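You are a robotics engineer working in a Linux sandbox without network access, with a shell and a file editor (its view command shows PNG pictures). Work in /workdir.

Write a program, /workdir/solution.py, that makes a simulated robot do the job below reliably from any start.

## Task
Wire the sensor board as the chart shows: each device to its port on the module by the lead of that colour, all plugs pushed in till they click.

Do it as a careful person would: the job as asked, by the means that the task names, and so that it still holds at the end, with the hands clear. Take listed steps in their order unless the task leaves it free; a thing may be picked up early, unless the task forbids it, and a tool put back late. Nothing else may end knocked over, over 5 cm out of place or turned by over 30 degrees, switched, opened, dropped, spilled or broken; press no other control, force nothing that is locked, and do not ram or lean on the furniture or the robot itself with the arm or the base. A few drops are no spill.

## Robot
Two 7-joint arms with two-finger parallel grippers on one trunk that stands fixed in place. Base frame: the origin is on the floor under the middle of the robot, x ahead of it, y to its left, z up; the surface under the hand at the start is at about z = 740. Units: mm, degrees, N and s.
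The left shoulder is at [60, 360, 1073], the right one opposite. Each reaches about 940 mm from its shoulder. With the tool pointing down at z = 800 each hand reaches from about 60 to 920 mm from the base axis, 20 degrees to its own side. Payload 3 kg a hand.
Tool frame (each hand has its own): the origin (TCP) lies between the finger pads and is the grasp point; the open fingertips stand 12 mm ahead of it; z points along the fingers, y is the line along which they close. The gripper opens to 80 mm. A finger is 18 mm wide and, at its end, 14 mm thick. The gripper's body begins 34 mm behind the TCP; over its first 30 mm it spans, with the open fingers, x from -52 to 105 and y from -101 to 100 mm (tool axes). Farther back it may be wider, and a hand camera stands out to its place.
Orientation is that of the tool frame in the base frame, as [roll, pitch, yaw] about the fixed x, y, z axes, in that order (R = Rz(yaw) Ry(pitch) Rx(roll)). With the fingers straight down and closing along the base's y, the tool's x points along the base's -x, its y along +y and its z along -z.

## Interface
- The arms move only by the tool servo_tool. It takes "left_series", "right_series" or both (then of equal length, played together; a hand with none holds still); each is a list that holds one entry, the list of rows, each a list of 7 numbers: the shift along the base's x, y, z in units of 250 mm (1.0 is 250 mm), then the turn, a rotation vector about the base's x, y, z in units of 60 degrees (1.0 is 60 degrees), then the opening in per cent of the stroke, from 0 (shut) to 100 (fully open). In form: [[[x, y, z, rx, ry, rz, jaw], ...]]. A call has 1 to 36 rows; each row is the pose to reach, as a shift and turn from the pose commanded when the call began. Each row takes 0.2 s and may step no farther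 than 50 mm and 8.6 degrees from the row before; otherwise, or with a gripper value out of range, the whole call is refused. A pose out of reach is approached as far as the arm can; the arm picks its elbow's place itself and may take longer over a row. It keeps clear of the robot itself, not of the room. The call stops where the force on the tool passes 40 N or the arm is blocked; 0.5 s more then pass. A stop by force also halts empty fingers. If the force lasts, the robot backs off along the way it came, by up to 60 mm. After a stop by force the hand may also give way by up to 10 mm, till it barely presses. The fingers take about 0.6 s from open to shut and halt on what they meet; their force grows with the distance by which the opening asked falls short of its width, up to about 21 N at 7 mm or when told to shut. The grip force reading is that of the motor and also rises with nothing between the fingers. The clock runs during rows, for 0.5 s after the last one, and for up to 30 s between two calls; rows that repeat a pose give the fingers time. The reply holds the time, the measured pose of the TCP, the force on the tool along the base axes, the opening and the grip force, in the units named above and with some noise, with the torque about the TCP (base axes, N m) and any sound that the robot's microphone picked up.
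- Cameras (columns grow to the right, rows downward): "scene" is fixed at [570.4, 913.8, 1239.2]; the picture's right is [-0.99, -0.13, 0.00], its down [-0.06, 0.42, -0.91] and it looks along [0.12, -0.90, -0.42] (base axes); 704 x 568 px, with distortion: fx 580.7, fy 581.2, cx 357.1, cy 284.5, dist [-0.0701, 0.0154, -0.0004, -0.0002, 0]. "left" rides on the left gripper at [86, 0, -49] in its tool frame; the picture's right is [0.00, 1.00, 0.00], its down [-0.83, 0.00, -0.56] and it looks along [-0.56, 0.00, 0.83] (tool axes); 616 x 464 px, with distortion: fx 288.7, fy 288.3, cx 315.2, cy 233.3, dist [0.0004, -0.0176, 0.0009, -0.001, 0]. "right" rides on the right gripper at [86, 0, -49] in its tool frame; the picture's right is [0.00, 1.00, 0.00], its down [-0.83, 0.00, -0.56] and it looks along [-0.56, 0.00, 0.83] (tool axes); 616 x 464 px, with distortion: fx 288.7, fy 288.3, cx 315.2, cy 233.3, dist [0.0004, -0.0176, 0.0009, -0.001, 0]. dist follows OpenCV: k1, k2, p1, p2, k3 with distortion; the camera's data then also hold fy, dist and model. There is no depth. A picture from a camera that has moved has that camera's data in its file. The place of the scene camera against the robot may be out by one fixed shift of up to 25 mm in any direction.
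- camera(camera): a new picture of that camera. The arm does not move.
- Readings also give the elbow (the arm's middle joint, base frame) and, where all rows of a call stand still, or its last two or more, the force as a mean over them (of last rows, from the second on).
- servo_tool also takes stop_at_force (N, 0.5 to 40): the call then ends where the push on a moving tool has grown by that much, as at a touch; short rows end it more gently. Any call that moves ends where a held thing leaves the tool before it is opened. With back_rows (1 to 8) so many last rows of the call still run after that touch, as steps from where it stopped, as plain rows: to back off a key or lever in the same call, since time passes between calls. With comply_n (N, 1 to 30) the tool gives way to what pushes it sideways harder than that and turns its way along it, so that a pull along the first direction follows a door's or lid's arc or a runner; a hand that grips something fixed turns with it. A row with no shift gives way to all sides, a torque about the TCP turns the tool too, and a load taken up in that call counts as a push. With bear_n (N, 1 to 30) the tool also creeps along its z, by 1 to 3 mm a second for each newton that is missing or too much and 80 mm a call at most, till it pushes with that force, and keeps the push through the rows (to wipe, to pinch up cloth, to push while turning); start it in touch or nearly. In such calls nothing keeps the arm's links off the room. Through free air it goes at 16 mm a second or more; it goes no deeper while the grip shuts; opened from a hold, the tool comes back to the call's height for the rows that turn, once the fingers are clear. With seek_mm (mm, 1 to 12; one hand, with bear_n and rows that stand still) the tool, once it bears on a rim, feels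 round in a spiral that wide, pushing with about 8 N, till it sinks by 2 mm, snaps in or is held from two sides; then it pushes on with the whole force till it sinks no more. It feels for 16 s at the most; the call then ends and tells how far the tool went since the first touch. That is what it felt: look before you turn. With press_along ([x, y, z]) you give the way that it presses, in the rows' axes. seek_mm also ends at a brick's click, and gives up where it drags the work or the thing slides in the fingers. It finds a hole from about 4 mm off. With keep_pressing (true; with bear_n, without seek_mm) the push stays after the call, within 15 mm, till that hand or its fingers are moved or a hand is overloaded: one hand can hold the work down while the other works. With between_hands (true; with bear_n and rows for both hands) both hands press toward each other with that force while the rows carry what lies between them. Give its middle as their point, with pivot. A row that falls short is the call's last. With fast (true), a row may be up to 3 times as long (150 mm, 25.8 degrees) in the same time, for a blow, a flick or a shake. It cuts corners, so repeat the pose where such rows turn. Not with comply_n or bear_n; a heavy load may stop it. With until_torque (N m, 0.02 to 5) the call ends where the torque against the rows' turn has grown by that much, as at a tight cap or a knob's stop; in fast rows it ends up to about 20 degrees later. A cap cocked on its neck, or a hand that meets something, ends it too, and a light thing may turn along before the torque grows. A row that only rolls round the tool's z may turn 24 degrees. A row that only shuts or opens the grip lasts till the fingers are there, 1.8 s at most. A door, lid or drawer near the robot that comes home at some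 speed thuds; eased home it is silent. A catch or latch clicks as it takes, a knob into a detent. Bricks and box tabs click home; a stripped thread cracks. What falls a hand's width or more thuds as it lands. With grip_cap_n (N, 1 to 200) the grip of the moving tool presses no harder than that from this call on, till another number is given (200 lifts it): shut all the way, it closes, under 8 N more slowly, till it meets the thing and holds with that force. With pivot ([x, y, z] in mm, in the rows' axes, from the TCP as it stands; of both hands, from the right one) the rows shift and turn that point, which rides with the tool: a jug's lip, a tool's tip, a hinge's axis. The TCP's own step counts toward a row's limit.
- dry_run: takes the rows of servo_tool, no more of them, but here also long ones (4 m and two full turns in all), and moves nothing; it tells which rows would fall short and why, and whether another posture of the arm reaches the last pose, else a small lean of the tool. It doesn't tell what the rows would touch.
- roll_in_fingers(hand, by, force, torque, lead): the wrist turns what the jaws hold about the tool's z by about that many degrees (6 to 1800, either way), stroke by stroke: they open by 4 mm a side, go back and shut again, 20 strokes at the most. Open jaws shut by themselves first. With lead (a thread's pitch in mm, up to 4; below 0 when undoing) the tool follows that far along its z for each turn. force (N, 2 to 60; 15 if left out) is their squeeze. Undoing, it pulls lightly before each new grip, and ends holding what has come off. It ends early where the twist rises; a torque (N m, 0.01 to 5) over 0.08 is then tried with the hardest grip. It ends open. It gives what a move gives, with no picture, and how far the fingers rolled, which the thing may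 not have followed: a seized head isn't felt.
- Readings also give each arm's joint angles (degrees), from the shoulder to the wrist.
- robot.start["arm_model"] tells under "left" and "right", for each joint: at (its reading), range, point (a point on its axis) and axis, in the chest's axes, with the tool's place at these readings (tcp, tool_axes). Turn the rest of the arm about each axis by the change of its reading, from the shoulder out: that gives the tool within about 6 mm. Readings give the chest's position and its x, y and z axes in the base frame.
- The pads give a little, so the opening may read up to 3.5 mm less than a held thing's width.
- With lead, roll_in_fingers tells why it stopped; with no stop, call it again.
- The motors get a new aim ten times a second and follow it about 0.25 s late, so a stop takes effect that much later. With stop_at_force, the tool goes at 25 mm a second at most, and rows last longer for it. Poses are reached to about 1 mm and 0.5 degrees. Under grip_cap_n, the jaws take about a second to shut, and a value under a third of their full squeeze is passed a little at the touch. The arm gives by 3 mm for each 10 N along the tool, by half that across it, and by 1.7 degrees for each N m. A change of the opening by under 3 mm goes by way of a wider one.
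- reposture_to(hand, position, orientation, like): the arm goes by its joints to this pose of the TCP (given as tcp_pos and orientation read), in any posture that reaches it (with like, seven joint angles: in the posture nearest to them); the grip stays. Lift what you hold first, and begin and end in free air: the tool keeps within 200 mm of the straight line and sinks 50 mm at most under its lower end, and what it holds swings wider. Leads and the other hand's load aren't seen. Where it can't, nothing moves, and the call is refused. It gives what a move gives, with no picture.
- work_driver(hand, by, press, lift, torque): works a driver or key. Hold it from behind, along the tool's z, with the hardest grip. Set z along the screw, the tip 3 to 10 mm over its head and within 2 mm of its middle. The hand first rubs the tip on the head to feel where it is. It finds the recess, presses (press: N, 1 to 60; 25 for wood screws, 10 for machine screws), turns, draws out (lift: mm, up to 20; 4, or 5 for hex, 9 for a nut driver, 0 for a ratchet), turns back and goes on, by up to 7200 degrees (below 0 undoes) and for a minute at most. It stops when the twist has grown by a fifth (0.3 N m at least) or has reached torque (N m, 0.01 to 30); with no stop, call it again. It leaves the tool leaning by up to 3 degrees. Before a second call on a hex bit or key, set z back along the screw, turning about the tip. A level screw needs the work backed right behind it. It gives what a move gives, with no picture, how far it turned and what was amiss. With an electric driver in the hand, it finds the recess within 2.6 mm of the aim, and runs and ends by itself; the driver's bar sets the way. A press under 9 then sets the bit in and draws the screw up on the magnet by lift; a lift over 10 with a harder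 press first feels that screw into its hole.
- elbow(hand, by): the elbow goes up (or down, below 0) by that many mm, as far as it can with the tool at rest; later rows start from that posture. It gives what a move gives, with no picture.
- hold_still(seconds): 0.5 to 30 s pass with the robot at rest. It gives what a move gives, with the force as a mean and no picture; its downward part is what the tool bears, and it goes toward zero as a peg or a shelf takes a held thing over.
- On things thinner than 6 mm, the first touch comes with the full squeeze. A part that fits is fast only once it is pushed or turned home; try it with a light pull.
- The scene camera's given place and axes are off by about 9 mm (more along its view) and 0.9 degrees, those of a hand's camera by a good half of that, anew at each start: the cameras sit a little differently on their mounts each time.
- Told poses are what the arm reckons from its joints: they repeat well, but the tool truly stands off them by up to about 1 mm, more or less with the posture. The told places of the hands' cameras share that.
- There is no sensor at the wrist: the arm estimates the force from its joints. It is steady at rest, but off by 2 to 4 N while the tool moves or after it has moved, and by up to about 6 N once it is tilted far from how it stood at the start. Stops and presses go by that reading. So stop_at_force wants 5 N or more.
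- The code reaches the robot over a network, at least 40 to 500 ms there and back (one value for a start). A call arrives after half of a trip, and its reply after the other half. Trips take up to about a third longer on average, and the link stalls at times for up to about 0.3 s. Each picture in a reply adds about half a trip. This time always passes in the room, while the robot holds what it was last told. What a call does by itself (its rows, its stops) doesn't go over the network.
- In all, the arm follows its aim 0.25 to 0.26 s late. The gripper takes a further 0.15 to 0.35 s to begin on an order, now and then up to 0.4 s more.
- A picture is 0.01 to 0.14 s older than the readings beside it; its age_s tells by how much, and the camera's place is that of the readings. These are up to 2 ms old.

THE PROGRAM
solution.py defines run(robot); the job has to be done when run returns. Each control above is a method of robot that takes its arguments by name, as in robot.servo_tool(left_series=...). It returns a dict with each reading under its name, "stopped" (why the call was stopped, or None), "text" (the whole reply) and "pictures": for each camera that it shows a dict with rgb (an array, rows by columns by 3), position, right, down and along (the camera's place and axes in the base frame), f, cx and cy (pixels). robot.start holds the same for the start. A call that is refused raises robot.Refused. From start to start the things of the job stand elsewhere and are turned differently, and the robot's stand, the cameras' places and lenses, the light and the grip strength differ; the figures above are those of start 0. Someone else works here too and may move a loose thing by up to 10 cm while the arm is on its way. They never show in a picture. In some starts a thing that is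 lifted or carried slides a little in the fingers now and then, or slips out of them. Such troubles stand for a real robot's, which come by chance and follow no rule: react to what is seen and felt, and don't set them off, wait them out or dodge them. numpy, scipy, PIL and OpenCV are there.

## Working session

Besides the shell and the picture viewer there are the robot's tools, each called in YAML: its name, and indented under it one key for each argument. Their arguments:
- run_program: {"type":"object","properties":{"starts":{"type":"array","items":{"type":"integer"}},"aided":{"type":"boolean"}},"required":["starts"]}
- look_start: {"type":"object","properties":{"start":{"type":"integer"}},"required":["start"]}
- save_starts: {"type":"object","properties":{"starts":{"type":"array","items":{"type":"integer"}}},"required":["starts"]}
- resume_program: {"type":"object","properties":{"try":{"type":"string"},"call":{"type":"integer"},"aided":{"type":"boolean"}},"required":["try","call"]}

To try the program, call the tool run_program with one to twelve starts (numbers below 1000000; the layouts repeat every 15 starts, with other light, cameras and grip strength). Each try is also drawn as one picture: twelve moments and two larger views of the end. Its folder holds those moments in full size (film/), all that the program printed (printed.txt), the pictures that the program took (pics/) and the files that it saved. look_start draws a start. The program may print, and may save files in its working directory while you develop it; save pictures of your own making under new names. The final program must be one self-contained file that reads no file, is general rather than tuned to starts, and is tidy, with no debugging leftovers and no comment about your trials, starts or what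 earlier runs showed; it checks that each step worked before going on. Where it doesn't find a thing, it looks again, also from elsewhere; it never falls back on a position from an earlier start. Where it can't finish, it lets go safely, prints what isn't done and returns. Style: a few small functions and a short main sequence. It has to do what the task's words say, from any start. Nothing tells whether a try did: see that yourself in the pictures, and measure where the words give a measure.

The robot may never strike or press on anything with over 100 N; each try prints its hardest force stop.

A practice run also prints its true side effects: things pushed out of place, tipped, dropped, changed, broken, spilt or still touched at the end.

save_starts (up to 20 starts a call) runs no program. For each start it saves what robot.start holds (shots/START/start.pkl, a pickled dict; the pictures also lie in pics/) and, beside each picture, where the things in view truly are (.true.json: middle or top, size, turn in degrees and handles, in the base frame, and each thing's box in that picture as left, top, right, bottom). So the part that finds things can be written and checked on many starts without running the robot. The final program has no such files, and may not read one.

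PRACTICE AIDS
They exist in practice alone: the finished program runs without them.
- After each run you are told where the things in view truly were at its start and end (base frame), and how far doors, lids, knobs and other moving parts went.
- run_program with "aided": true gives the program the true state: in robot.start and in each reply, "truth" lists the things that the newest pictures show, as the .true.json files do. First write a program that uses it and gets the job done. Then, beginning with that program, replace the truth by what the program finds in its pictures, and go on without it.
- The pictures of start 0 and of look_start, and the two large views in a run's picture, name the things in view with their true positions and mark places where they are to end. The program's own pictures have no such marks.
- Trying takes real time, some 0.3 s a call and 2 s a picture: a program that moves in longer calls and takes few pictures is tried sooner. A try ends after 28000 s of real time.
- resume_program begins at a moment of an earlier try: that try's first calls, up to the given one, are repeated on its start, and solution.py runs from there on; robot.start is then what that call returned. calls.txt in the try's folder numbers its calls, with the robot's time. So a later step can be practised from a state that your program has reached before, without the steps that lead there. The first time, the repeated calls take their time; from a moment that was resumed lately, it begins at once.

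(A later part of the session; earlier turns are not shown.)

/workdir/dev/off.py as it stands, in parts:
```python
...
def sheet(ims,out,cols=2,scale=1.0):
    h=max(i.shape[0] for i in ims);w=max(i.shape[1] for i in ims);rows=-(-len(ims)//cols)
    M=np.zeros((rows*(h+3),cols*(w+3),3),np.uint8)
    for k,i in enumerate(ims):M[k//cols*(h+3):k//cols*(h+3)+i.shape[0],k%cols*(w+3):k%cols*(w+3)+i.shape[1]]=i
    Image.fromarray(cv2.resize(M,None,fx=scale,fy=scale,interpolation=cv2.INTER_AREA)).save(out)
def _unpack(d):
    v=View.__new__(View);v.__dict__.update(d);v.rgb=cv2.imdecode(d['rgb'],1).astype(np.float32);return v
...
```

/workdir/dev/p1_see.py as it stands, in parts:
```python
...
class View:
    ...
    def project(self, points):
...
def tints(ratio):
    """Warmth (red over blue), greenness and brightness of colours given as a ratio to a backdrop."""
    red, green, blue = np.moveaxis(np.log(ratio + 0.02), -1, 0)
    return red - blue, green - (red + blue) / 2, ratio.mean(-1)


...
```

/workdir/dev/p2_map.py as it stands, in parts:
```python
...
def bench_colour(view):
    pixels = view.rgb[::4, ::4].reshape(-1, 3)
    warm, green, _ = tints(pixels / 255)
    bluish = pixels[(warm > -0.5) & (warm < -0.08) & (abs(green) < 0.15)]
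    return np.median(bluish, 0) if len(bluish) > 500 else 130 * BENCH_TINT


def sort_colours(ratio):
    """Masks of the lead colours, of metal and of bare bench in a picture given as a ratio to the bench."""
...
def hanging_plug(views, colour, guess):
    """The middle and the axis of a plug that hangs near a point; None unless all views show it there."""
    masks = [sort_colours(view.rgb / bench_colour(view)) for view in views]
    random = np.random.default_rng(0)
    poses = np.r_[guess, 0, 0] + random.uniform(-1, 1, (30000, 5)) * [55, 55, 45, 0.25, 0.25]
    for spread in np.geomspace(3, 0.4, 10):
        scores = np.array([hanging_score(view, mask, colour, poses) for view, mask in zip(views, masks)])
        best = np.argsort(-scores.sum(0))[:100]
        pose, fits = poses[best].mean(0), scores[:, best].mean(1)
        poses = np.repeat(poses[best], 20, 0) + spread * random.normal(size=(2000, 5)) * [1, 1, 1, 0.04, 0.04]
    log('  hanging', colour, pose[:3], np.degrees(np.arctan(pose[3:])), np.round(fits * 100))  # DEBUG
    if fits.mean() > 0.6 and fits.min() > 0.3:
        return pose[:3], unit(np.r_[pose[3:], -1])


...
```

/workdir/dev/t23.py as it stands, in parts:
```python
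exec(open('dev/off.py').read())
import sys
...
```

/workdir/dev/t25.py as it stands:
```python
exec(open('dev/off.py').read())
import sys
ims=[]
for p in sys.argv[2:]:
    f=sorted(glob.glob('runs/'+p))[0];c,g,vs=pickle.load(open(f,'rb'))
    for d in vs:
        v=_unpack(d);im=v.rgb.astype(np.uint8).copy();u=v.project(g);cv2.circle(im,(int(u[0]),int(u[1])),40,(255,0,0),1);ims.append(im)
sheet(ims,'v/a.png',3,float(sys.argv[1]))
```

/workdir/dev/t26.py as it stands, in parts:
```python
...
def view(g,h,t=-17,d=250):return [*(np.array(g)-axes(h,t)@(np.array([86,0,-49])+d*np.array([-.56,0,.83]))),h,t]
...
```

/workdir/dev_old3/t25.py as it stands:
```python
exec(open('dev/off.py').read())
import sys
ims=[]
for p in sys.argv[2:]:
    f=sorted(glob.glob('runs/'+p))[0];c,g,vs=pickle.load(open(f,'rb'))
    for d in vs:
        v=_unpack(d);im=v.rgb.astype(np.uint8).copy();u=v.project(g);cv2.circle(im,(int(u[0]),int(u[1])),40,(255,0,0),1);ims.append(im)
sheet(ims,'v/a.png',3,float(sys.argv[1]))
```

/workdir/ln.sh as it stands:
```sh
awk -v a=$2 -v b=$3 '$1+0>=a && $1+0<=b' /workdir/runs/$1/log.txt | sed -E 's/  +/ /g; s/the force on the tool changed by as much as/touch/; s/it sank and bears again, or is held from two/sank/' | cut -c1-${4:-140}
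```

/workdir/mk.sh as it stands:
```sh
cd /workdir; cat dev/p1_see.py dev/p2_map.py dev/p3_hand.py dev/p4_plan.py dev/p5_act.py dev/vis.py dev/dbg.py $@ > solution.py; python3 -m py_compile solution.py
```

```bash
cd /workdir; python3 lg.py '019_start1*' | cut -c1-170; python3 lg.py '019_start23' | cut -c1-200;  python3 lg.py '019_start24' | cut -c1-220
```

```text
019_start15 [chart 10 ygpgyopbob]
1 rake r yellow (-45,43):
2 rake r purple (-7,-109):
3 hold l black plug (-103,318): c(53,47|3,6) c(44,38|1,10) c(44,36|9,4) c(45,36|0,3) c(48,37|8,5) c(37,24|3,11) c(44,38|3,7) c(42,37|3,5)
4 hold r green plug (-212,-126): C(93,83|-2,1) R + +
5 hold l black plug (-189,369): c(48,43|-3,-3) c(44,22|4,-2) c(42,21|3,0) c(50,45|-2,-5) c(45,28|-1,0) c(49,38|-3,-1) c(40,26|6,0) c(46,24|0,-2)
6 hold l black plug (-216,343): c(43,28|0,-4) c(48,29|5,0) c(46,34|-2,0) c(39,27|4,0) c(52,33|-1,2) c(51,40|0,0) c(43,30|0,4) c(54,46|1,6)
7 hold l black plug (-122,349): c(58,42|0,0) c(50,42|-2,1) c(56,48|1,0) c(59,42|-2,-1) c(49,39|3,-1) c(52,47|1,-3) c(49,32|-3,2) c(53,31|2,4)
8 hold l black plug (-161,359): c(50,37|-5,3) c(51,26|0,6) c(49,40|1,8) C(67,54|0,0) R + +
9 hold l orange plug (-161,251): C(91,91|2,2) + +
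10 hold r yellow cable (-145,83): FAR599r c(60,15|-2,1) C(89,85|2,-1) THUD630 C(91,91|3,7) FAR650b R + +
11 rake r purple (-90,-247):
12 hold r purple plug (-173,-295): C(103,96|5,-4) R + +
13 DONE t1757:
019_start18 [chart 10 ygpgyopbob]
1 rake l black (-39,144):
2 hold l green plug (-224,320): C(97,81|0,0) R + +
3 hold l yellow plug (-196,100): C(97,91|-3,1) + +
4 hold r purple plug (-127,-120): C(94,87|-1,0) R + +
5 hold r orange plug (-167,-207): C(89,87|1,-2) + +
6 rake r black (-26,-255):
7 rake r black (-37,-266):
8 rake r black (-61,-211):
9 hold r black plug (-169,-266): c(53,48|3,3) c(49,42|4,-1) c(57,55|5,2) c(52,47|1,-4) c(54,38|0,1) c(55,50|0,0) c(57,49|0,0) c(58,46|4,0) FAR369r
10 hold r black plug (-226,-313): c(52,44|3,0) c(50,32|3,-3) c(46,31|0,4) c(53,38|3,1) c(59,23|1,-1) c(54,47|3,0) c(57,40|0,4) C(63,61|2,-3) + +
11 DONE t970:
019_start23 [chart 10 ygpgyopbob]
1 rake l orange (-43,266):
2 rake l yellow (-6,339):
3 hold r green plug (-195,-112): C(92,88|1,0) R + +
4 hold r purple plug (-143,-98): C(91,89|2,0) R + +
5 rake l yellow (-81,353):
6 hold l yellow plug (-194,390): C(95,92|3,1) FAR201b + +
7 rake r black (-35,-185):
8 hold r black plug (-155,-268): c(15,-40|-18,17) c(14,-6|16,-11) c(16,-9|5,-1) c(21,11|24,-26) c(25,1|28,-16) c(24,3|19,-14) c(16,-2|7,-14) c(25,15|26,-21) FAR321r
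9 hold l orange cable (-132,109):
10 hold r black plug (-150,-260): c(23,-12|-8,5) c(25,10|22,-15) c(23,0|28,-15) c(28,17|20,-18) c(21,-4|-11,-7) c(21,-12|20,-8) c(26,-8|-2,3) c(24,4|20,-20) FAR422r
11 hold l orange cable (-130,115): C(103,92|1,0) C(89,88|-4,-6) left474b c(38,-40|-5,10) c(20,-40|-10,-19) C(91,89|-5,-6) x519 + FAR520r FAR522r +
12 hold r black plug (-213,-353): c(32,-36|-14,18) c(28,14|31,-13) c(29,-36|-15,19) c(26,13|-2,-25) c(31,-38|-21,19) c(24,18|10,9) c(29,-36|-13,17) c(27,20|19,-36) FAR622r
13 hold r black plug (-161,-252): c(34,-26|-7,11) c(26,21|11,-12) c(33,18|22,-30) c(27,14|18,-8) c(30,-29|-8,12) c(32,23|10,-32) c(29,-22|-5,8) c(28,13|-3,-29) FAR714r
14 mend 6: POP727 x732 + FAR733r FAR735r
15 hold r black plug (-144,-242): c(30,-23|-7,11) c(30,17|23,-13) c(34,10|-7,-30) c(27,16|16,-12) c(35,16|16,-28) c(30,13|24,-12) c(32,9|-7,-26) c(31,17|8,-10) FAR824r
16 hold r black cable (-144,-208): c(34,10|13,-9) c(32,22|1,1) c(28,9|11,-4) c(39,16|-5,-21) c(27,10|16,-14) c(37,8|-6,-20) c(34,28|7,-5) c(31,3|0,-19) FAR918r
17 hold r black plug (-158,-293): c(33,16|17,-6) c(30,10|21,-11) c(35,-12|-9,8) c(35,22|6,-25) c(30,3|-7,-18) c(38,28|0,-3) c(32,-16|-9,10) c(30,25|-1,-9) FAR1010r
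18 hold r black plug (-165,-253): c(42,36|-5,-21) c(36,31|-4,-30) c(37,35|-3,-29) c(38,19|-6,-28) c(38,19|16,-28) c(33,19|-6,-32) c(37,27|-8,-24) c(30,9|19,-9) FAR1104r
19 hold r black cable (-127,-201):
20 hold r black cable (-115,-190):
21 hold r black cable (-99,-178):
22 hold r black cable (-137,-214):
23 hold r black cable (-111,-188):
24 hold r black cable (-126,-202):
25 hold r black cable (-97,-177):
26 rake r black (-98,30):
27 hold r black plug (-120,-246): blocked1223r blocked1224r
28 hold r black plug (-203,40): c(31,-28|-8,11) c(13,-40|6,16) c(31,-20|-7,14) c(25,-10|0,0) c(29,-20|-3,6) c(23,-11|4,-2) c(31,-19|-4,11) c(14,-40|9,-27) FAR1313r
29 hold r black cable (-140,-192):
30 hold r black cable (-138,-159):
31 hold r black cable (-140,-192):
32 hold r black cable (-140,-156):
33 rake r black (-172,-18):
34 hold r black cable (-139,-223):
35 rake r black (-171,-36):
36 rake r black (-168,-54):
37 rake r black (-140,-138):
38 rake r black (-160,-77):
39 rake r black (-152,-233):
40 rake r black (-140,-173):
019_start24 [chart 10 ygpgyopbob]
1 rake l yellow (-8,195):
2 hold r orange plug (-173,-292): C(89,86|2,-1) + +
3 hold l green plug (-216,383): C(102,97|0,-1) R + +
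4 hold r purple cable (-138,-54): POP156 passed156r c(56,-41|0,-4) C(74,34|1,-5) C(98,94|-2,32) R x205 FAR207l C(97,86|2,-13) R + x245 FAR247r
5 mend 8: POP261 C(95,91|13,-3) + +
6 mend 2: POP307 C(90,81|-3,33) + passed339r
7 mend 2: POP354 c(35,-6|3,5) C(89,85|-8,37) + passed392r
8 mend 2: POP406 C(92,82|0,32) + FAR438r FAR439r passed442r
9 mend 2: POP457 C(95,86|-6,35) + x489
10 mend 2: POP503 C(93,87|-2,32) + passed535r
11 mend 2: POP550 c(65,-6|-6,37) C(95,79|-4,32) + passed588r
12 mend 2: POP602 C(97,92|-5,33) + FAR634r FAR635r FAR636r
13 mend 2: POP651 c(41,-13|5,1) C(91,85|-7,35) + passed689r
14 mend 2: POP703 C(98,92|-5,34) + FAR735r FAR737r
15 mend 2: POP752 c(42,-20|1,26) c(59,31|-8,18) C(94,84|-6,34) + x802
16 mend 2: POP817 C(94,85|-4,34) + FAR849r FAR851r
17 mend 2: POP865 c(57,-13|-9,37) C(102,91|-4,35) + x903
18 mend 2: POP918 C(91,88|-5,33) + FAR950r FAR951r
19 mend 2: POP965 C(92,81|-6,33) + x997 + FAR998r FAR1000r
20 hold l black cable (-132,267): passed1017l POP1018 c(33,-3|4,-21) c(36,-9|-10,-26) c(34,-33|11,-12) c(28,-1|16,-20) c(36,-6|1,-30) c(27,-6|20,-25) c(30,-12|0,-31) c(34,-17|17,-8)
21 mend 3: POP1104 C(98,93|7,0) + +
22 hold l black plug (-163,383): c(23,-6|-14,-4) c(28,-2|1,7) c(31,4|-22,1) c(25,-6|-1,15) c(31,13|-20,-3) c(31,-6|-13,-18) c(23,-1|-20,-13) c(32,-4|-14,-15)
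23 hold r black plug (-211,13): c(38,-32|-18,21) c(65,26|-23,-18) c(60,13|-23,-16) c(58,14|-21,-19) c(60,10|-23,-17) C(63,32|-23,-16) + +
24 rake l yellow (-83,180):
25 rake l yellow (-157,159):
26 rake l yellow (-157,142):
27 rake l yellow (-177,229):
28 rake l yellow (-154,122):
29 hold l yellow cable (-194,184): passed1404l C(104,101|1,2) C(108,95|4,-9) FAR1445b R + +
30 DONE t3141:
```

```bash
cd /workdir; python3 lg.py '019_start2[28]' | sed -E 's/( c\([^)]*\)){3,}/ c../g' | cut -c1-150
```

```text
019_start22 [chart 10 ygpgyopbob]
1 rake l black (-11,151):
2 hold r purple plug (-120,-98): C(90,88|2,0) R + +
3 hold r orange plug (-177,-300): C(88,87|2,-2) + +
4 hold l green plug (-170,373): C(96,90|1,0) + +
5 rake l black (-75,176):
6 rake l black (-134,130):
7 hold l black cable (-139,133): c..
8 hold l black plug (-153,455): c..
9 hold l black plug (-151,363): c..
10 rake r black (-126,-60):
11 hold l black plug (-122,397): c..
12 hold l black plug (-157,362): c..
13 hold r black plug (-134,-90): FAR702r passed703r POP704 FAR704r c.. FAR777r
14 mend 8: POP791 C(94,93|16,-3) + +
15 hold r black plug (-192,-255): c.. FAR917r
16 hold r black plug (-158,-254): c.. FAR1011r
17 hold r black plug (-191,-284): c.. FAR1104r
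18 hold r black plug (-202,52): c.. FAR1196r
19 hold r black plug (-154,-257): c.. FAR1289r
20 hold r black plug (-148,-273): c.. FAR1383r
21 hold r black plug (-196,54): c.. FAR1477r
22 hold r black cable (-182,-222): c.. FAR1571r
23 hold r black plug (-139,-287): c.. FAR1663r
24 hold r black cable (-203,-234): c.. FAR1757r
25 hold r black plug (-120,-236): c.. FAR1849r
26 hold r black plug (-166,-266): c.. FAR1944r
27 hold r black cable (-212,-216): c.. FAR2038r
28 hold r black plug (-141,-306): c.. FAR2132r
29 hold r black plug (-167,-278): c.. FAR2225r
30 hold l black plug (-216,83): c..
31 hold r black cable (-131,-39): FAR2327r c(62,19|-17,0) C(68,45|-19,-2) c..
32 hold l black plug (-176,394): c..
33 hold l black cable (-175,320): c..
34 hold r black plug (-212,10): c.. FAR2692r
35 hold r black cable (-221,-237): c.. FAR2785r
36 hold r black cable (-161,-145):
37 hold r black cable (-161,-145):
38 rake r black (-159,-161):
39 hold r black cable (-142,-159):
40 hold r black cable (-142,-159):
019_start28 [chart 10 ygpgyopbob]
1 rake r yellow (-44,0):
2 rake r purple (-20,-99):
3 rake l black (-18,112):
4 hold l orange plug (-182,196): C(77,60|0,1) + +
5 hold r green cable (-175,48): c(61,2|9,-7) C(77,65|1,1) c(42,-40|7,2) c(48,-40|-3,11) C(89,86|3,12) + +
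6 hold r purple cable (-102,-84): C(74,70|-1,-2) C(92,86|1,8) + +
7 rake l black (-54,108):
8 rake r yellow (-135,-40):
9 rake r yellow (-155,-21):
10 rake r yellow (-164,-5):
11 rake r yellow (-176,-15):
12 rake l yellow (-161,70):
13 rake l yellow (-58,274):
14 rake l yellow (-111,329):
15 hold l yellow plug (-140,397): C(92,90|1,0) + +
16 rake l black (-73,83):
17 rake l black (-152,108):
18 rake l black (-163,92):
19 rake r black (-125,-56): passed498r
20 rake r black (-66,-165):
21 rake l black (-162,123):
22 rake r black (-59,-179):
23 hold r black plug (-59,-256): c.. FAR635r
24 hold r black plug (-159,-267): c.. FAR729r
25 hold r black plug (-160,-259): c.. FAR823r
26 hold r black plug (-184,-263): c.. FAR917r
27 hold r black plug (-165,-282): c.. FAR1010r
28 hold r black plug (-144,-272): c.. FAR1103r
29 rake r black (-52,-220):
30 hold r black plug (-157,-299): c.. FAR1211r
31 hold r black plug (-164,-281): c.. FAR1304r
32 hold r black cable (-143,-217): c.. FAR1397r
33 hold r black cable (-150,-244): c.. FAR1490r
34 hold r black plug (-167,-300): c.. FAR1583r
35 hold r black cable (-144,-200): c.. FAR1677r
36 hold r black plug (-138,-268): c.. FAR1768r
37 hold r black cable (-197,-231): c.. FAR1862r
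38 hold r black plug (-120,-280): c.. FAR1955r
39 hold r black plug (-182,57): c.. FAR2047r
40 hold r black cable (-167,-215):
```

```bash
cd /workdir; python3 dev/t25.py 0.8 '019_start15/c03*' '019_start23/c08*' '019_start24/c20*'
```

```text
(no output)
```

View /workdir/v/a.png

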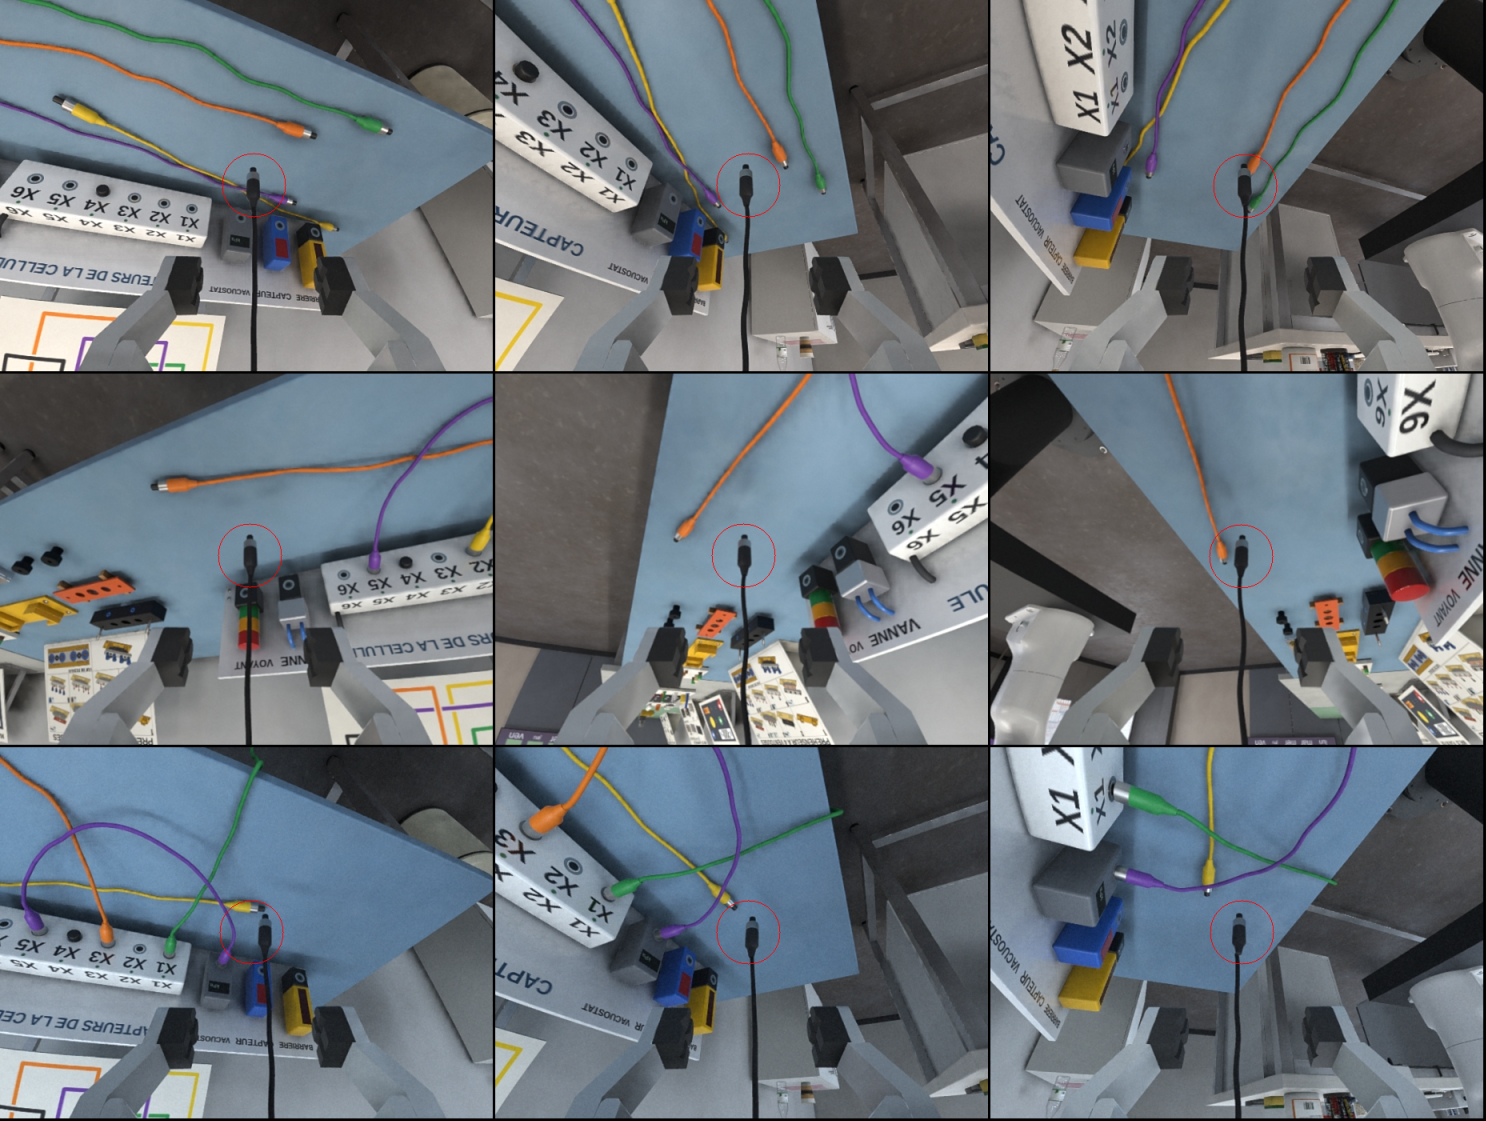

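```bash
cd /workdir; cat > dev/t27.py <<'E'
exec(open('dev/off.py').read())
import sys
ims=[]
for p in sys.argv[1:]:
    f=sorted(glob.glob('runs/'+p))[0];c,g,vs=pickle.load(open(f,'rb'));row=[]
    for d in vs:
        v=_unpack(d);u=v.project(g).astype(int);sl=np.s_[u[1]-35:u[1]+55,u[0]-22:u[0]+22]
        r=v.rgb/bench_colour(v);w,gr,b=tints(r)
        row+=[v.rgb[sl].astype(np.uint8),np.repeat((b[sl]*200).clip(0,255)[...,None],3,2).astype(np.uint8),np.repeat((128+w[sl]*300).clip(0,255)[...,None],3,2).astype(np.uint8)]
    print(p,np.round(100*b[u[1]-28:u[1]+30:3,u[0]-6:u[0]+6].min(1)).astype(int))
    ims.append(np.hstack(row))
sheet(ims,'v/a.png',2,1.8)
E
python3 dev/t27.py '019_start15/c03*' '019_start23/c08*' '019_start24/c20*' '019_start22/c07*' '019_start22/c15*' '019_start28/c23*' '019_start18/c09*' '019_start28/c04*'
```

```text
019_start15/c03* [44 18 53 63 63 26 23 25 25 25 25 27 26 26 23 22 21 22 18 17]
019_start23/c08* [98 16 28 62 62 43 20 19 21 21 22 22 24 25 22 21 20 20 16 16]
019_start24/c20* [98 98 15 32 67 66 45 25 26 24 27 24 28 28 25 26 23 25 40 19]
019_start22/c07* [82 80 11 19 59 65 30 22 22 22 22 21 23 23 26 26 20 19 14 13]
019_start22/c15* [105 106 105 103  60  17  15  51  70  66  62  24  27  28  30  35  72 103 105 103]
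019_start28/c23* [99 28 19 61 59 60 23 18 18 19 17 17 20 24 24 19 19 21 17 12]
019_start18/c09* [101  15  25  62  62  59  17  17  19  19  20  19  25  26  23  24  24  21  21  18]
019_start28/c04* [66 18 39 63 63 65 63 59 62 64 65 68 68 69 69 71 73 70 63 62]
```

View /workdir/v/a.png

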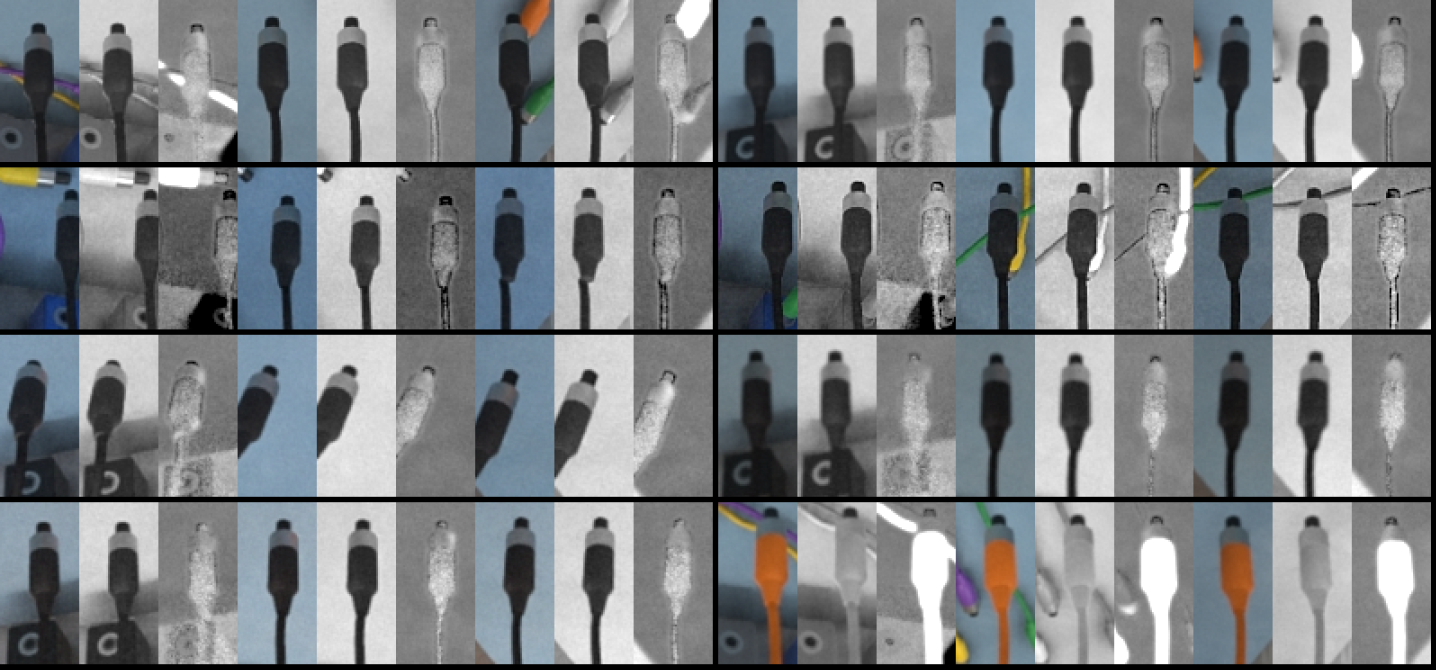

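```bash
cd /workdir; python3 - <<'E'
s=open('dev/p2_map.py').read()
s=s.replace('''    masks = [sort_colours(view.rgb / bench_colour(view)) for view in views]
    random''','''    ratios = [view.rgb / bench_colour(view) for view in views]
    masks = [sort_colours(ratio) | {"black": np.clip((0.55 - ratio.max(-1)) / 0.2, 0, 1)} for ratio in ratios]
    random''')
s=s.replace("[55, 55, 45, 0.25, 0.25]","[55, 55, 45, 0.4, 0.4]")
s=s.replace("for spread in np.geomspace(3, 0.4, 10):","for spread in np.geomspace(3, 0.4, 14):")
open('dev/p2_map.py','w').write(s)
E
cat > dev/t28.py <<'E'
exec(open('dev/off.py').read())
import sys,collections
from multiprocessing import Pool
LAST=[]
def log(*a):LAST[:]=a
def one(f):
    c,g,vs=pickle.load(open(f,'rb'));vs=[_unpack(d) for d in vs]
    r=hanging_plug(vs,c,g);return f[14:-4],c,LAST[2]-g,LAST[3],LAST[4]
if __name__=='__main__':
    fs=sum((sorted(glob.glob('runs/'+p)) for p in sys.argv[1:]),[])
    R=Pool(2).map(one,fs);pickle.dump(R,open('v/fits.pkl','wb'))
    for blk in(1,0):
        Q=[r for r in R if (r[1]=='black')==blk];F=np.array([r[4] for r in Q])
        print('black' if blk else 'other',len(Q),'mean pct',np.percentile(F.mean(1),[0,5,10,25,50,90]),'min pct',np.percentile(F.min(1),[0,5,10,25,50,90]),'views',np.median(F,0))
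E
time python3 dev/t28.py '019*/c*.pkl'
```

```text
black 490 mean pct [ 42.7  80.   88.3  93.7 100.2 115. ] min pct [-50.   58.9  69.   79.   88.  104.1] views [101. 105. 101.]
other 61 mean pct [ 18.7  43.   54.   87.  106.3 118. ] min pct [-40. -19. -14.  66.  99. 113.] views [110. 108. 111.]
real	4m41.281s
user	8m45.012s
sys	0m30.241s
```

```bash
cd /workdir; python3 - <<'E'
import cv2,numpy as np
fs=['019_start24/d04','019_start24/d20','019_start24/d29','019_start22/d13','019_start23/d19','019_start23/d27']
ims=[cv2.imread('runs/%s_step.jpg'%f) for f in fs];h=max(i.shape[0] for i in ims);w=max(i.shape[1] for i in ims)
ims=[np.pad(i,((0,h-i.shape[0]+3),(0,w-i.shape[1]+3),(0,0))) for i in ims]
cv2.imwrite('v/b.png',cv2.resize(np.vstack([np.hstack(ims[k:k+2]) for k in(0,2,4)]),None,fx=.8,fy=.8,interpolation=cv2.INTER_AREA))
E
f(){ sh ln.sh $1 $2 $3 200 | sed -E 's/q \[[^]]*\]//; s/the force on the tool//'; echo; }; f 019_start24 153 157; f 019_start24 1015 1019; f 019_start24 1402 1405; f 019_start22 700 704; f 019_start23 1108 1120; f 019_start23 1221 1225; f 019_start28 495 499
```

```text
 153 r [-138.4 -55.3 12.5] h-99 E0.7 F [0 0 0] g22.1  
 154 r [-138.6 -55.2 12.9] h-99 E0.5 F [-1 -1 -1] g3.5  
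 155 r [-137.2 -55.3 187.6] h-99 E2.8 F [ 4 1 -8] g3.4  
 156 r [-135.7 -71.1 217.2] h-98 E384.2 F [-2 -1 -1] g3.5   passed its limit at 50 heard: pop 
 157 r [-135. -230.5 425.1] h-90 E2.0 F [ 0 0 -2] g3.5  

 1015 l [-132.5 268. 14. ] h104 E0.1 F [0 2 2] g3.5  
 1016 l [-132. 268.8 187.8] h104 E2.4 F [ 2 4 -4] g3.4  
 1017 l [-125.7 267.3 232.1] h102 E329.1 F [ 4 3 -5] g3.4   passed its limit at 53 
 1018 l [-134.3 269.9 421.3] h90 E0.7 F [ 0 3 -1] g3.5  heard: pop 
 1019 l [-134.7 270. 457.2] h90 E0.3 F [0 3 1] g3.5  

 1402 l [-194.2 185.1 165. ] h103 E0.2 F [-1 3 1] g22.1  
 1403 l [-194. 185.3 29.7] h102 E0.4 F [-1 2 2] g22.1  
 1404 l [-193.8 185.3 12.8] h102 E4.8 F [0 3 0] g22.1   passed its limit at 40 
 1405 l [-193.7 185.4 12.9] h102 E0.6 F [0 3 1] g22.1  

 700 r [-134.7 -84. 16.9] h-99 E0.4 F [1 1 3] g22.3  
 701 r [-134.7 -84. 17.1] h-100 E0.2 F [1 0 2] g13.4  
 702 r [-132.1 -86.7 184.2] h-100 E6.9 F [ 10 1 -13] g13.4  FAR 
 703 r [-126.6 -94.6 202.1] h-100 E398.7 F [ 13 6 -15] g13.4   passed its limit at 56 
 704 r [-137.5 -230.4 442.1] h-90 E5.7 F [1 0 3] g13.4  heard: pop FAR 

 1108 r [-174.7 -240. 165.8] h-90 E1.2 F [ 0 2 -1] g27.8  
 1109 both [-215.1 260.5 234.9] h0 E0.6 g49.9 F[-1 -1 0] [-215.6 -100.3 234.5] h0 E0.9 g27.8 F[-1 -1 0] 
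 1112 l [-215.6 379.7 235.2] h-0 E0.6 F [-1 -1 0] g49.9  
 1113 r [ -95.3 -169.3 165.4] h-135 E0.5 F [-1 3 -1] g21.8  
 1115 r [-134.2 -194.2 165.3] h-132 E0.7 F [0 1 0] g21.8  
 1116 r [-134.2 -195.9 29.8] h-132 E1.1 F [-2 0 -1] g21.8  
 1117 r [-134.1 -197. 12.4] h-132 E4.5 F [-2 0 0] g21.8  touch 
 1118 r [-133.9 -196.6 12.8] h-132 E0.5 F [-1 1 0] g21.8  
 1119 r [-133.9 -196.5 12.7] h-132 E0.1 F [-1 0 0] g0.0  
 1120 r [-134.1 -196.2 12.4] h-132 E0.5 F [0 0 1] g22.1  

 1221 r [-112.1 -241.7 164.3] h-159 E0.8 F [-1 1 0] g22.1  
 1222 r [-112.5 -241.2 33.7] h-159 E0.8 F [-2 1 2] g22.1  
 1223 r [-113.1 -241.4 17.2] h-159 E6.3 F [-1 0 2] g22.1  the arm was blocked; the commanded pose is n 
 1224 r [-122. -237.7 21.1] h-159 E14.3 F [0 2 0] g22.1  the arm was blocked (hand on something outsi 
 1225 r [-122.1 -238.4 164.7] h-159 E0.8 F [-1 1 1] g22.1  

 495 r [-104.2 -56.8 120.4] h0 E0.7 F [ 1 -2 2] g0.0  
 496 r [-104.5 -56.5 36.1] h-0 E0.8 F [ 1 -1 2] g0.0  
 497 r [-104.3 -56.9 32.5] h-0 E0.8 F [ 2 -1 3] g0.0  
 498 r [-104.9 -56.6 16.4] h-0 E5.5 F [1 0 3] g14.0   passed its limit at 40 
 499 r [-104.4 -57.1 17.4] h-0 E0.8 F [2 0 1] g0.0  
```

View /workdir/v/b.png

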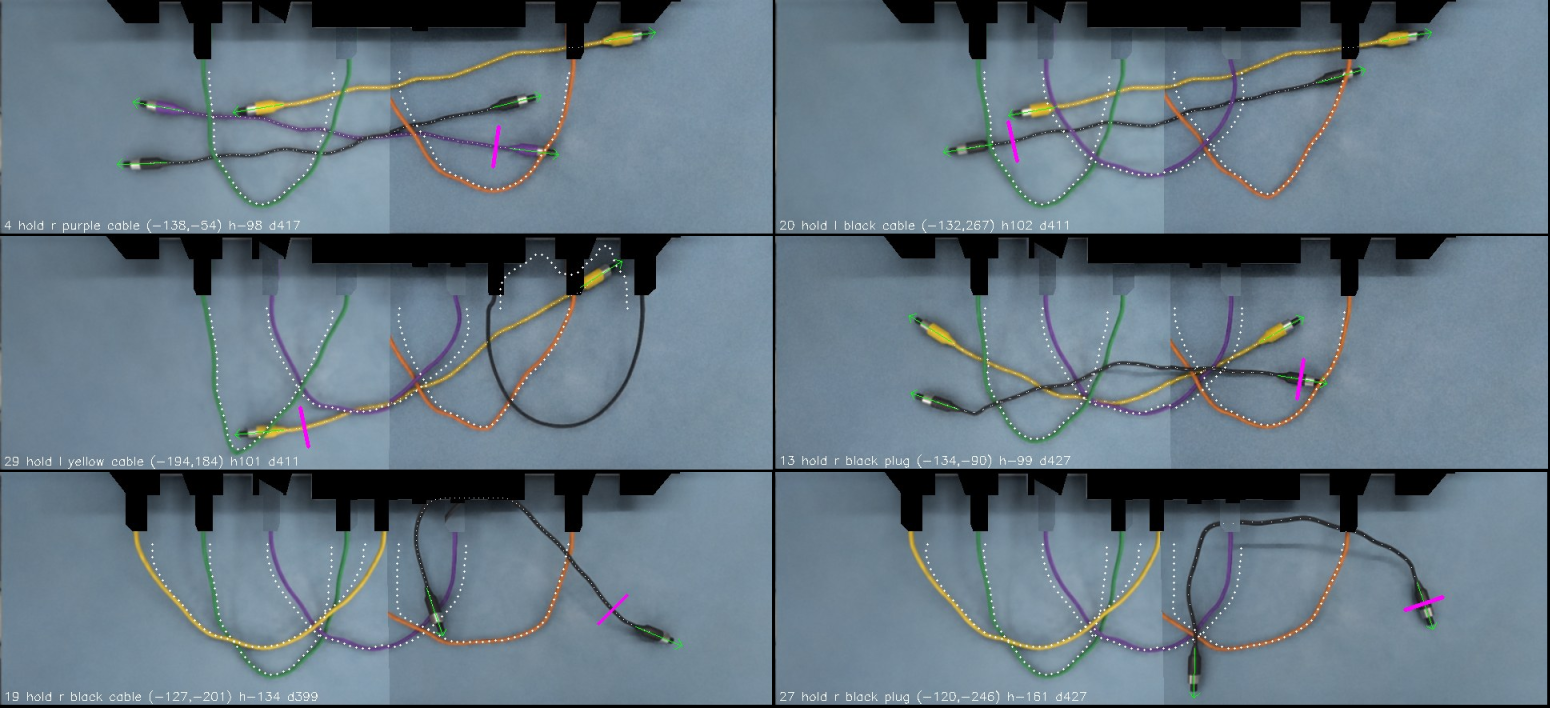

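```bash
cd /workdir; python3 - <<'E'
import pickle,re,numpy as np,collections
np.set_printoptions(precision=0,suppress=True,linewidth=200)
R=pickle.load(open('v/fits.pkl','rb'));seen=collections.Counter()
for f,c,d,a,s in R:
    st,n=f.split('/c');n,call=n.split('_');st=st[-2:]
    step=[l for l in open('runs/019_start%s/log.txt'%st) if l.startswith('STEP %d '%int(n))][0]
    kind='cable' if 'cable' in step else 'mend' if 'mend' in step else 'plug'
    seen[st,n]+=1
    if kind=='cable' and seen[st,n]<=2 and (c!='black' or seen[st,n]==1) or kind=='plug' and s.min()<40 and seen[st,n]==1:print(st,n,c,kind,step.split()[-1],d,a,s)
P=np.array([np.r_[d,a] for f,c,d,a,s in R if s.min()>55 and c=='black']);t=np.hypot(P[:,3],P[:,4]);print(np.percentile(t,[25,50,75,90,100]),np.percentile(np.hypot(P[:,0],P[:,1]),[50,90,100]))
E
```

```text
15 10 yellow cable d417 [ 1. -1.  2.] [-1.  2.] [111.   1.  97.]
15 10 yellow cable d417 [-1. -7. -1.] [ 2. -1.] [114. 106. 116.]
22 07 black cable d387 [-0.  8. -7.] [1. 2.] [ 83. 113.  77.]
22 12 black plug d427 [22.  2.  1.] [ 2. -0.] [-10. 110. 111.]
22 22 black cable d417 [-0.  1. 11.] [ 14. -14.] [-11.  67.  90.]
22 24 black cable d417 [ -2. -20. -13.] [ 14. -12.] [-46.  99. 119.]
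22 27 black cable d399 [ 1. -5.  4.] [ 12. -22.] [ 2. 64. 75.]
22 31 black cable d417 [-12.   5.  13.] [-20.   2.] [118.  70. 102.]
22 33 black cable d417 [10.  5. -6.] [ 1. -3.] [96. 97. 80.]
22 35 black cable d387 [ 2. -2.  2.] [ 1. 14.] [124. 123. 130.]
23 11 orange cable d357 [ 6. 10. -4.] [-0. -1.] [128. 121. 120.]
23 11 orange cable d357 [12. -3. 11.] [-4. -6.] [113. 113. 114.]
23 13 black plug d427 [16. -2.  1.] [ 1. -0.] [-25. 105. 102.]
23 15 black plug d427 [13. -7.  1.] [-1. -4.] [-44.  97. 108.]
23 16 black cable d417 [-2. -2.  7.] [-2.  0.] [ 55. 107.  58.]
24 04 purple cable d417 [  7.  -9. -10.] [ 2. -4.] [57. 95. 13.]
24 04 purple cable d417 [ 3. -5. -4.] [-1. -6.] [ 28.  79. 116.]
24 20 black cable d411 [-1. 12. -9.] [-5. -2.] [51. 66. 92.]
24 23 black plug d427 [-4. -2.  8.] [-29. -16.] [-6. 92. 82.]
24 29 yellow cable d411 [ 0.  3. -1.] [1. 3.] [127. 129. 118.]
24 29 yellow cable d411 [4. 1. 2.] [ 5. -6.] [113. 114. 125.]
28 05 green cable d369 [ -2. -20.  -7.] [ 5. -4.] [102. 100.  -6.]
28 05 green cable d369 [ -6. -10.  -4.] [1. 2.] [ 46. 108. 104.]
28 06 purple cable d405 [ 1. -4. -4.] [-2. -1.] [ 75.  80. 106.]
28 06 purple cable d405 [ 2. -6.  5.] [2. 8.] [115. 116. 110.]
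28 24 black plug d427 [ 16. -21. -12.] [ 4. -2.] [ 48. 105. -25.]
28 32 black cable d417 [ 5.  4. -1.] [-2. -3.] [72. 91. 76.]
28 33 black cable d417 [ 8. 10.  3.] [-1. -2.] [71. 83. 38.]
28 35 black cable d411 [ 0. -0.  3.] [ 2. -3.] [88. 41. 86.]
28 36 black plug d427 [ 8. -3.  1.] [  9. -11.] [ -4. 111.  64.]
28 37 black cable d417 [-7.  5.  6.] [ 2. -2.] [38. 70. 66.]
[ 3.  5. 17. 19. 34.] [11. 22. 36.]
```

```bash
cd /workdir; cat > pick.py <<'E'
import cv2,numpy as np,sys,glob
sc=float(sys.argv[1]);cols=int(sys.argv[2]);fs=[]
for a in sys.argv[3:]:
    r,ns=a.split(':');fs+=[glob.glob('runs/*%s/d%02d_step.jpg'%(r,int(n)))[0] for n in ns.split(',')]
ims=[cv2.imread(f) for f in fs];h=max(i.shape[0] for i in ims);w=max(i.shape[1] for i in ims)
ims=[np.pad(i,((0,h-i.shape[0]+3),(0,w-i.shape[1]+3),(0,0))) for i in ims];ims+=[ims[0]*0]*(-len(ims)%cols)
cv2.imwrite('v/b.png',cv2.resize(np.vstack([np.hstack(ims[k:k+cols]) for k in range(0,len(ims),cols)]),None,fx=sc,fy=sc,interpolation=cv2.INTER_AREA))
E
python3 pick.py 0.53 3 019_start28:1,4,6,7,8,9,12,13,16,17,19,23 019_start22:1,2,5,6,7,10 019_start24:2,25,27
```

```text
(no output)
```

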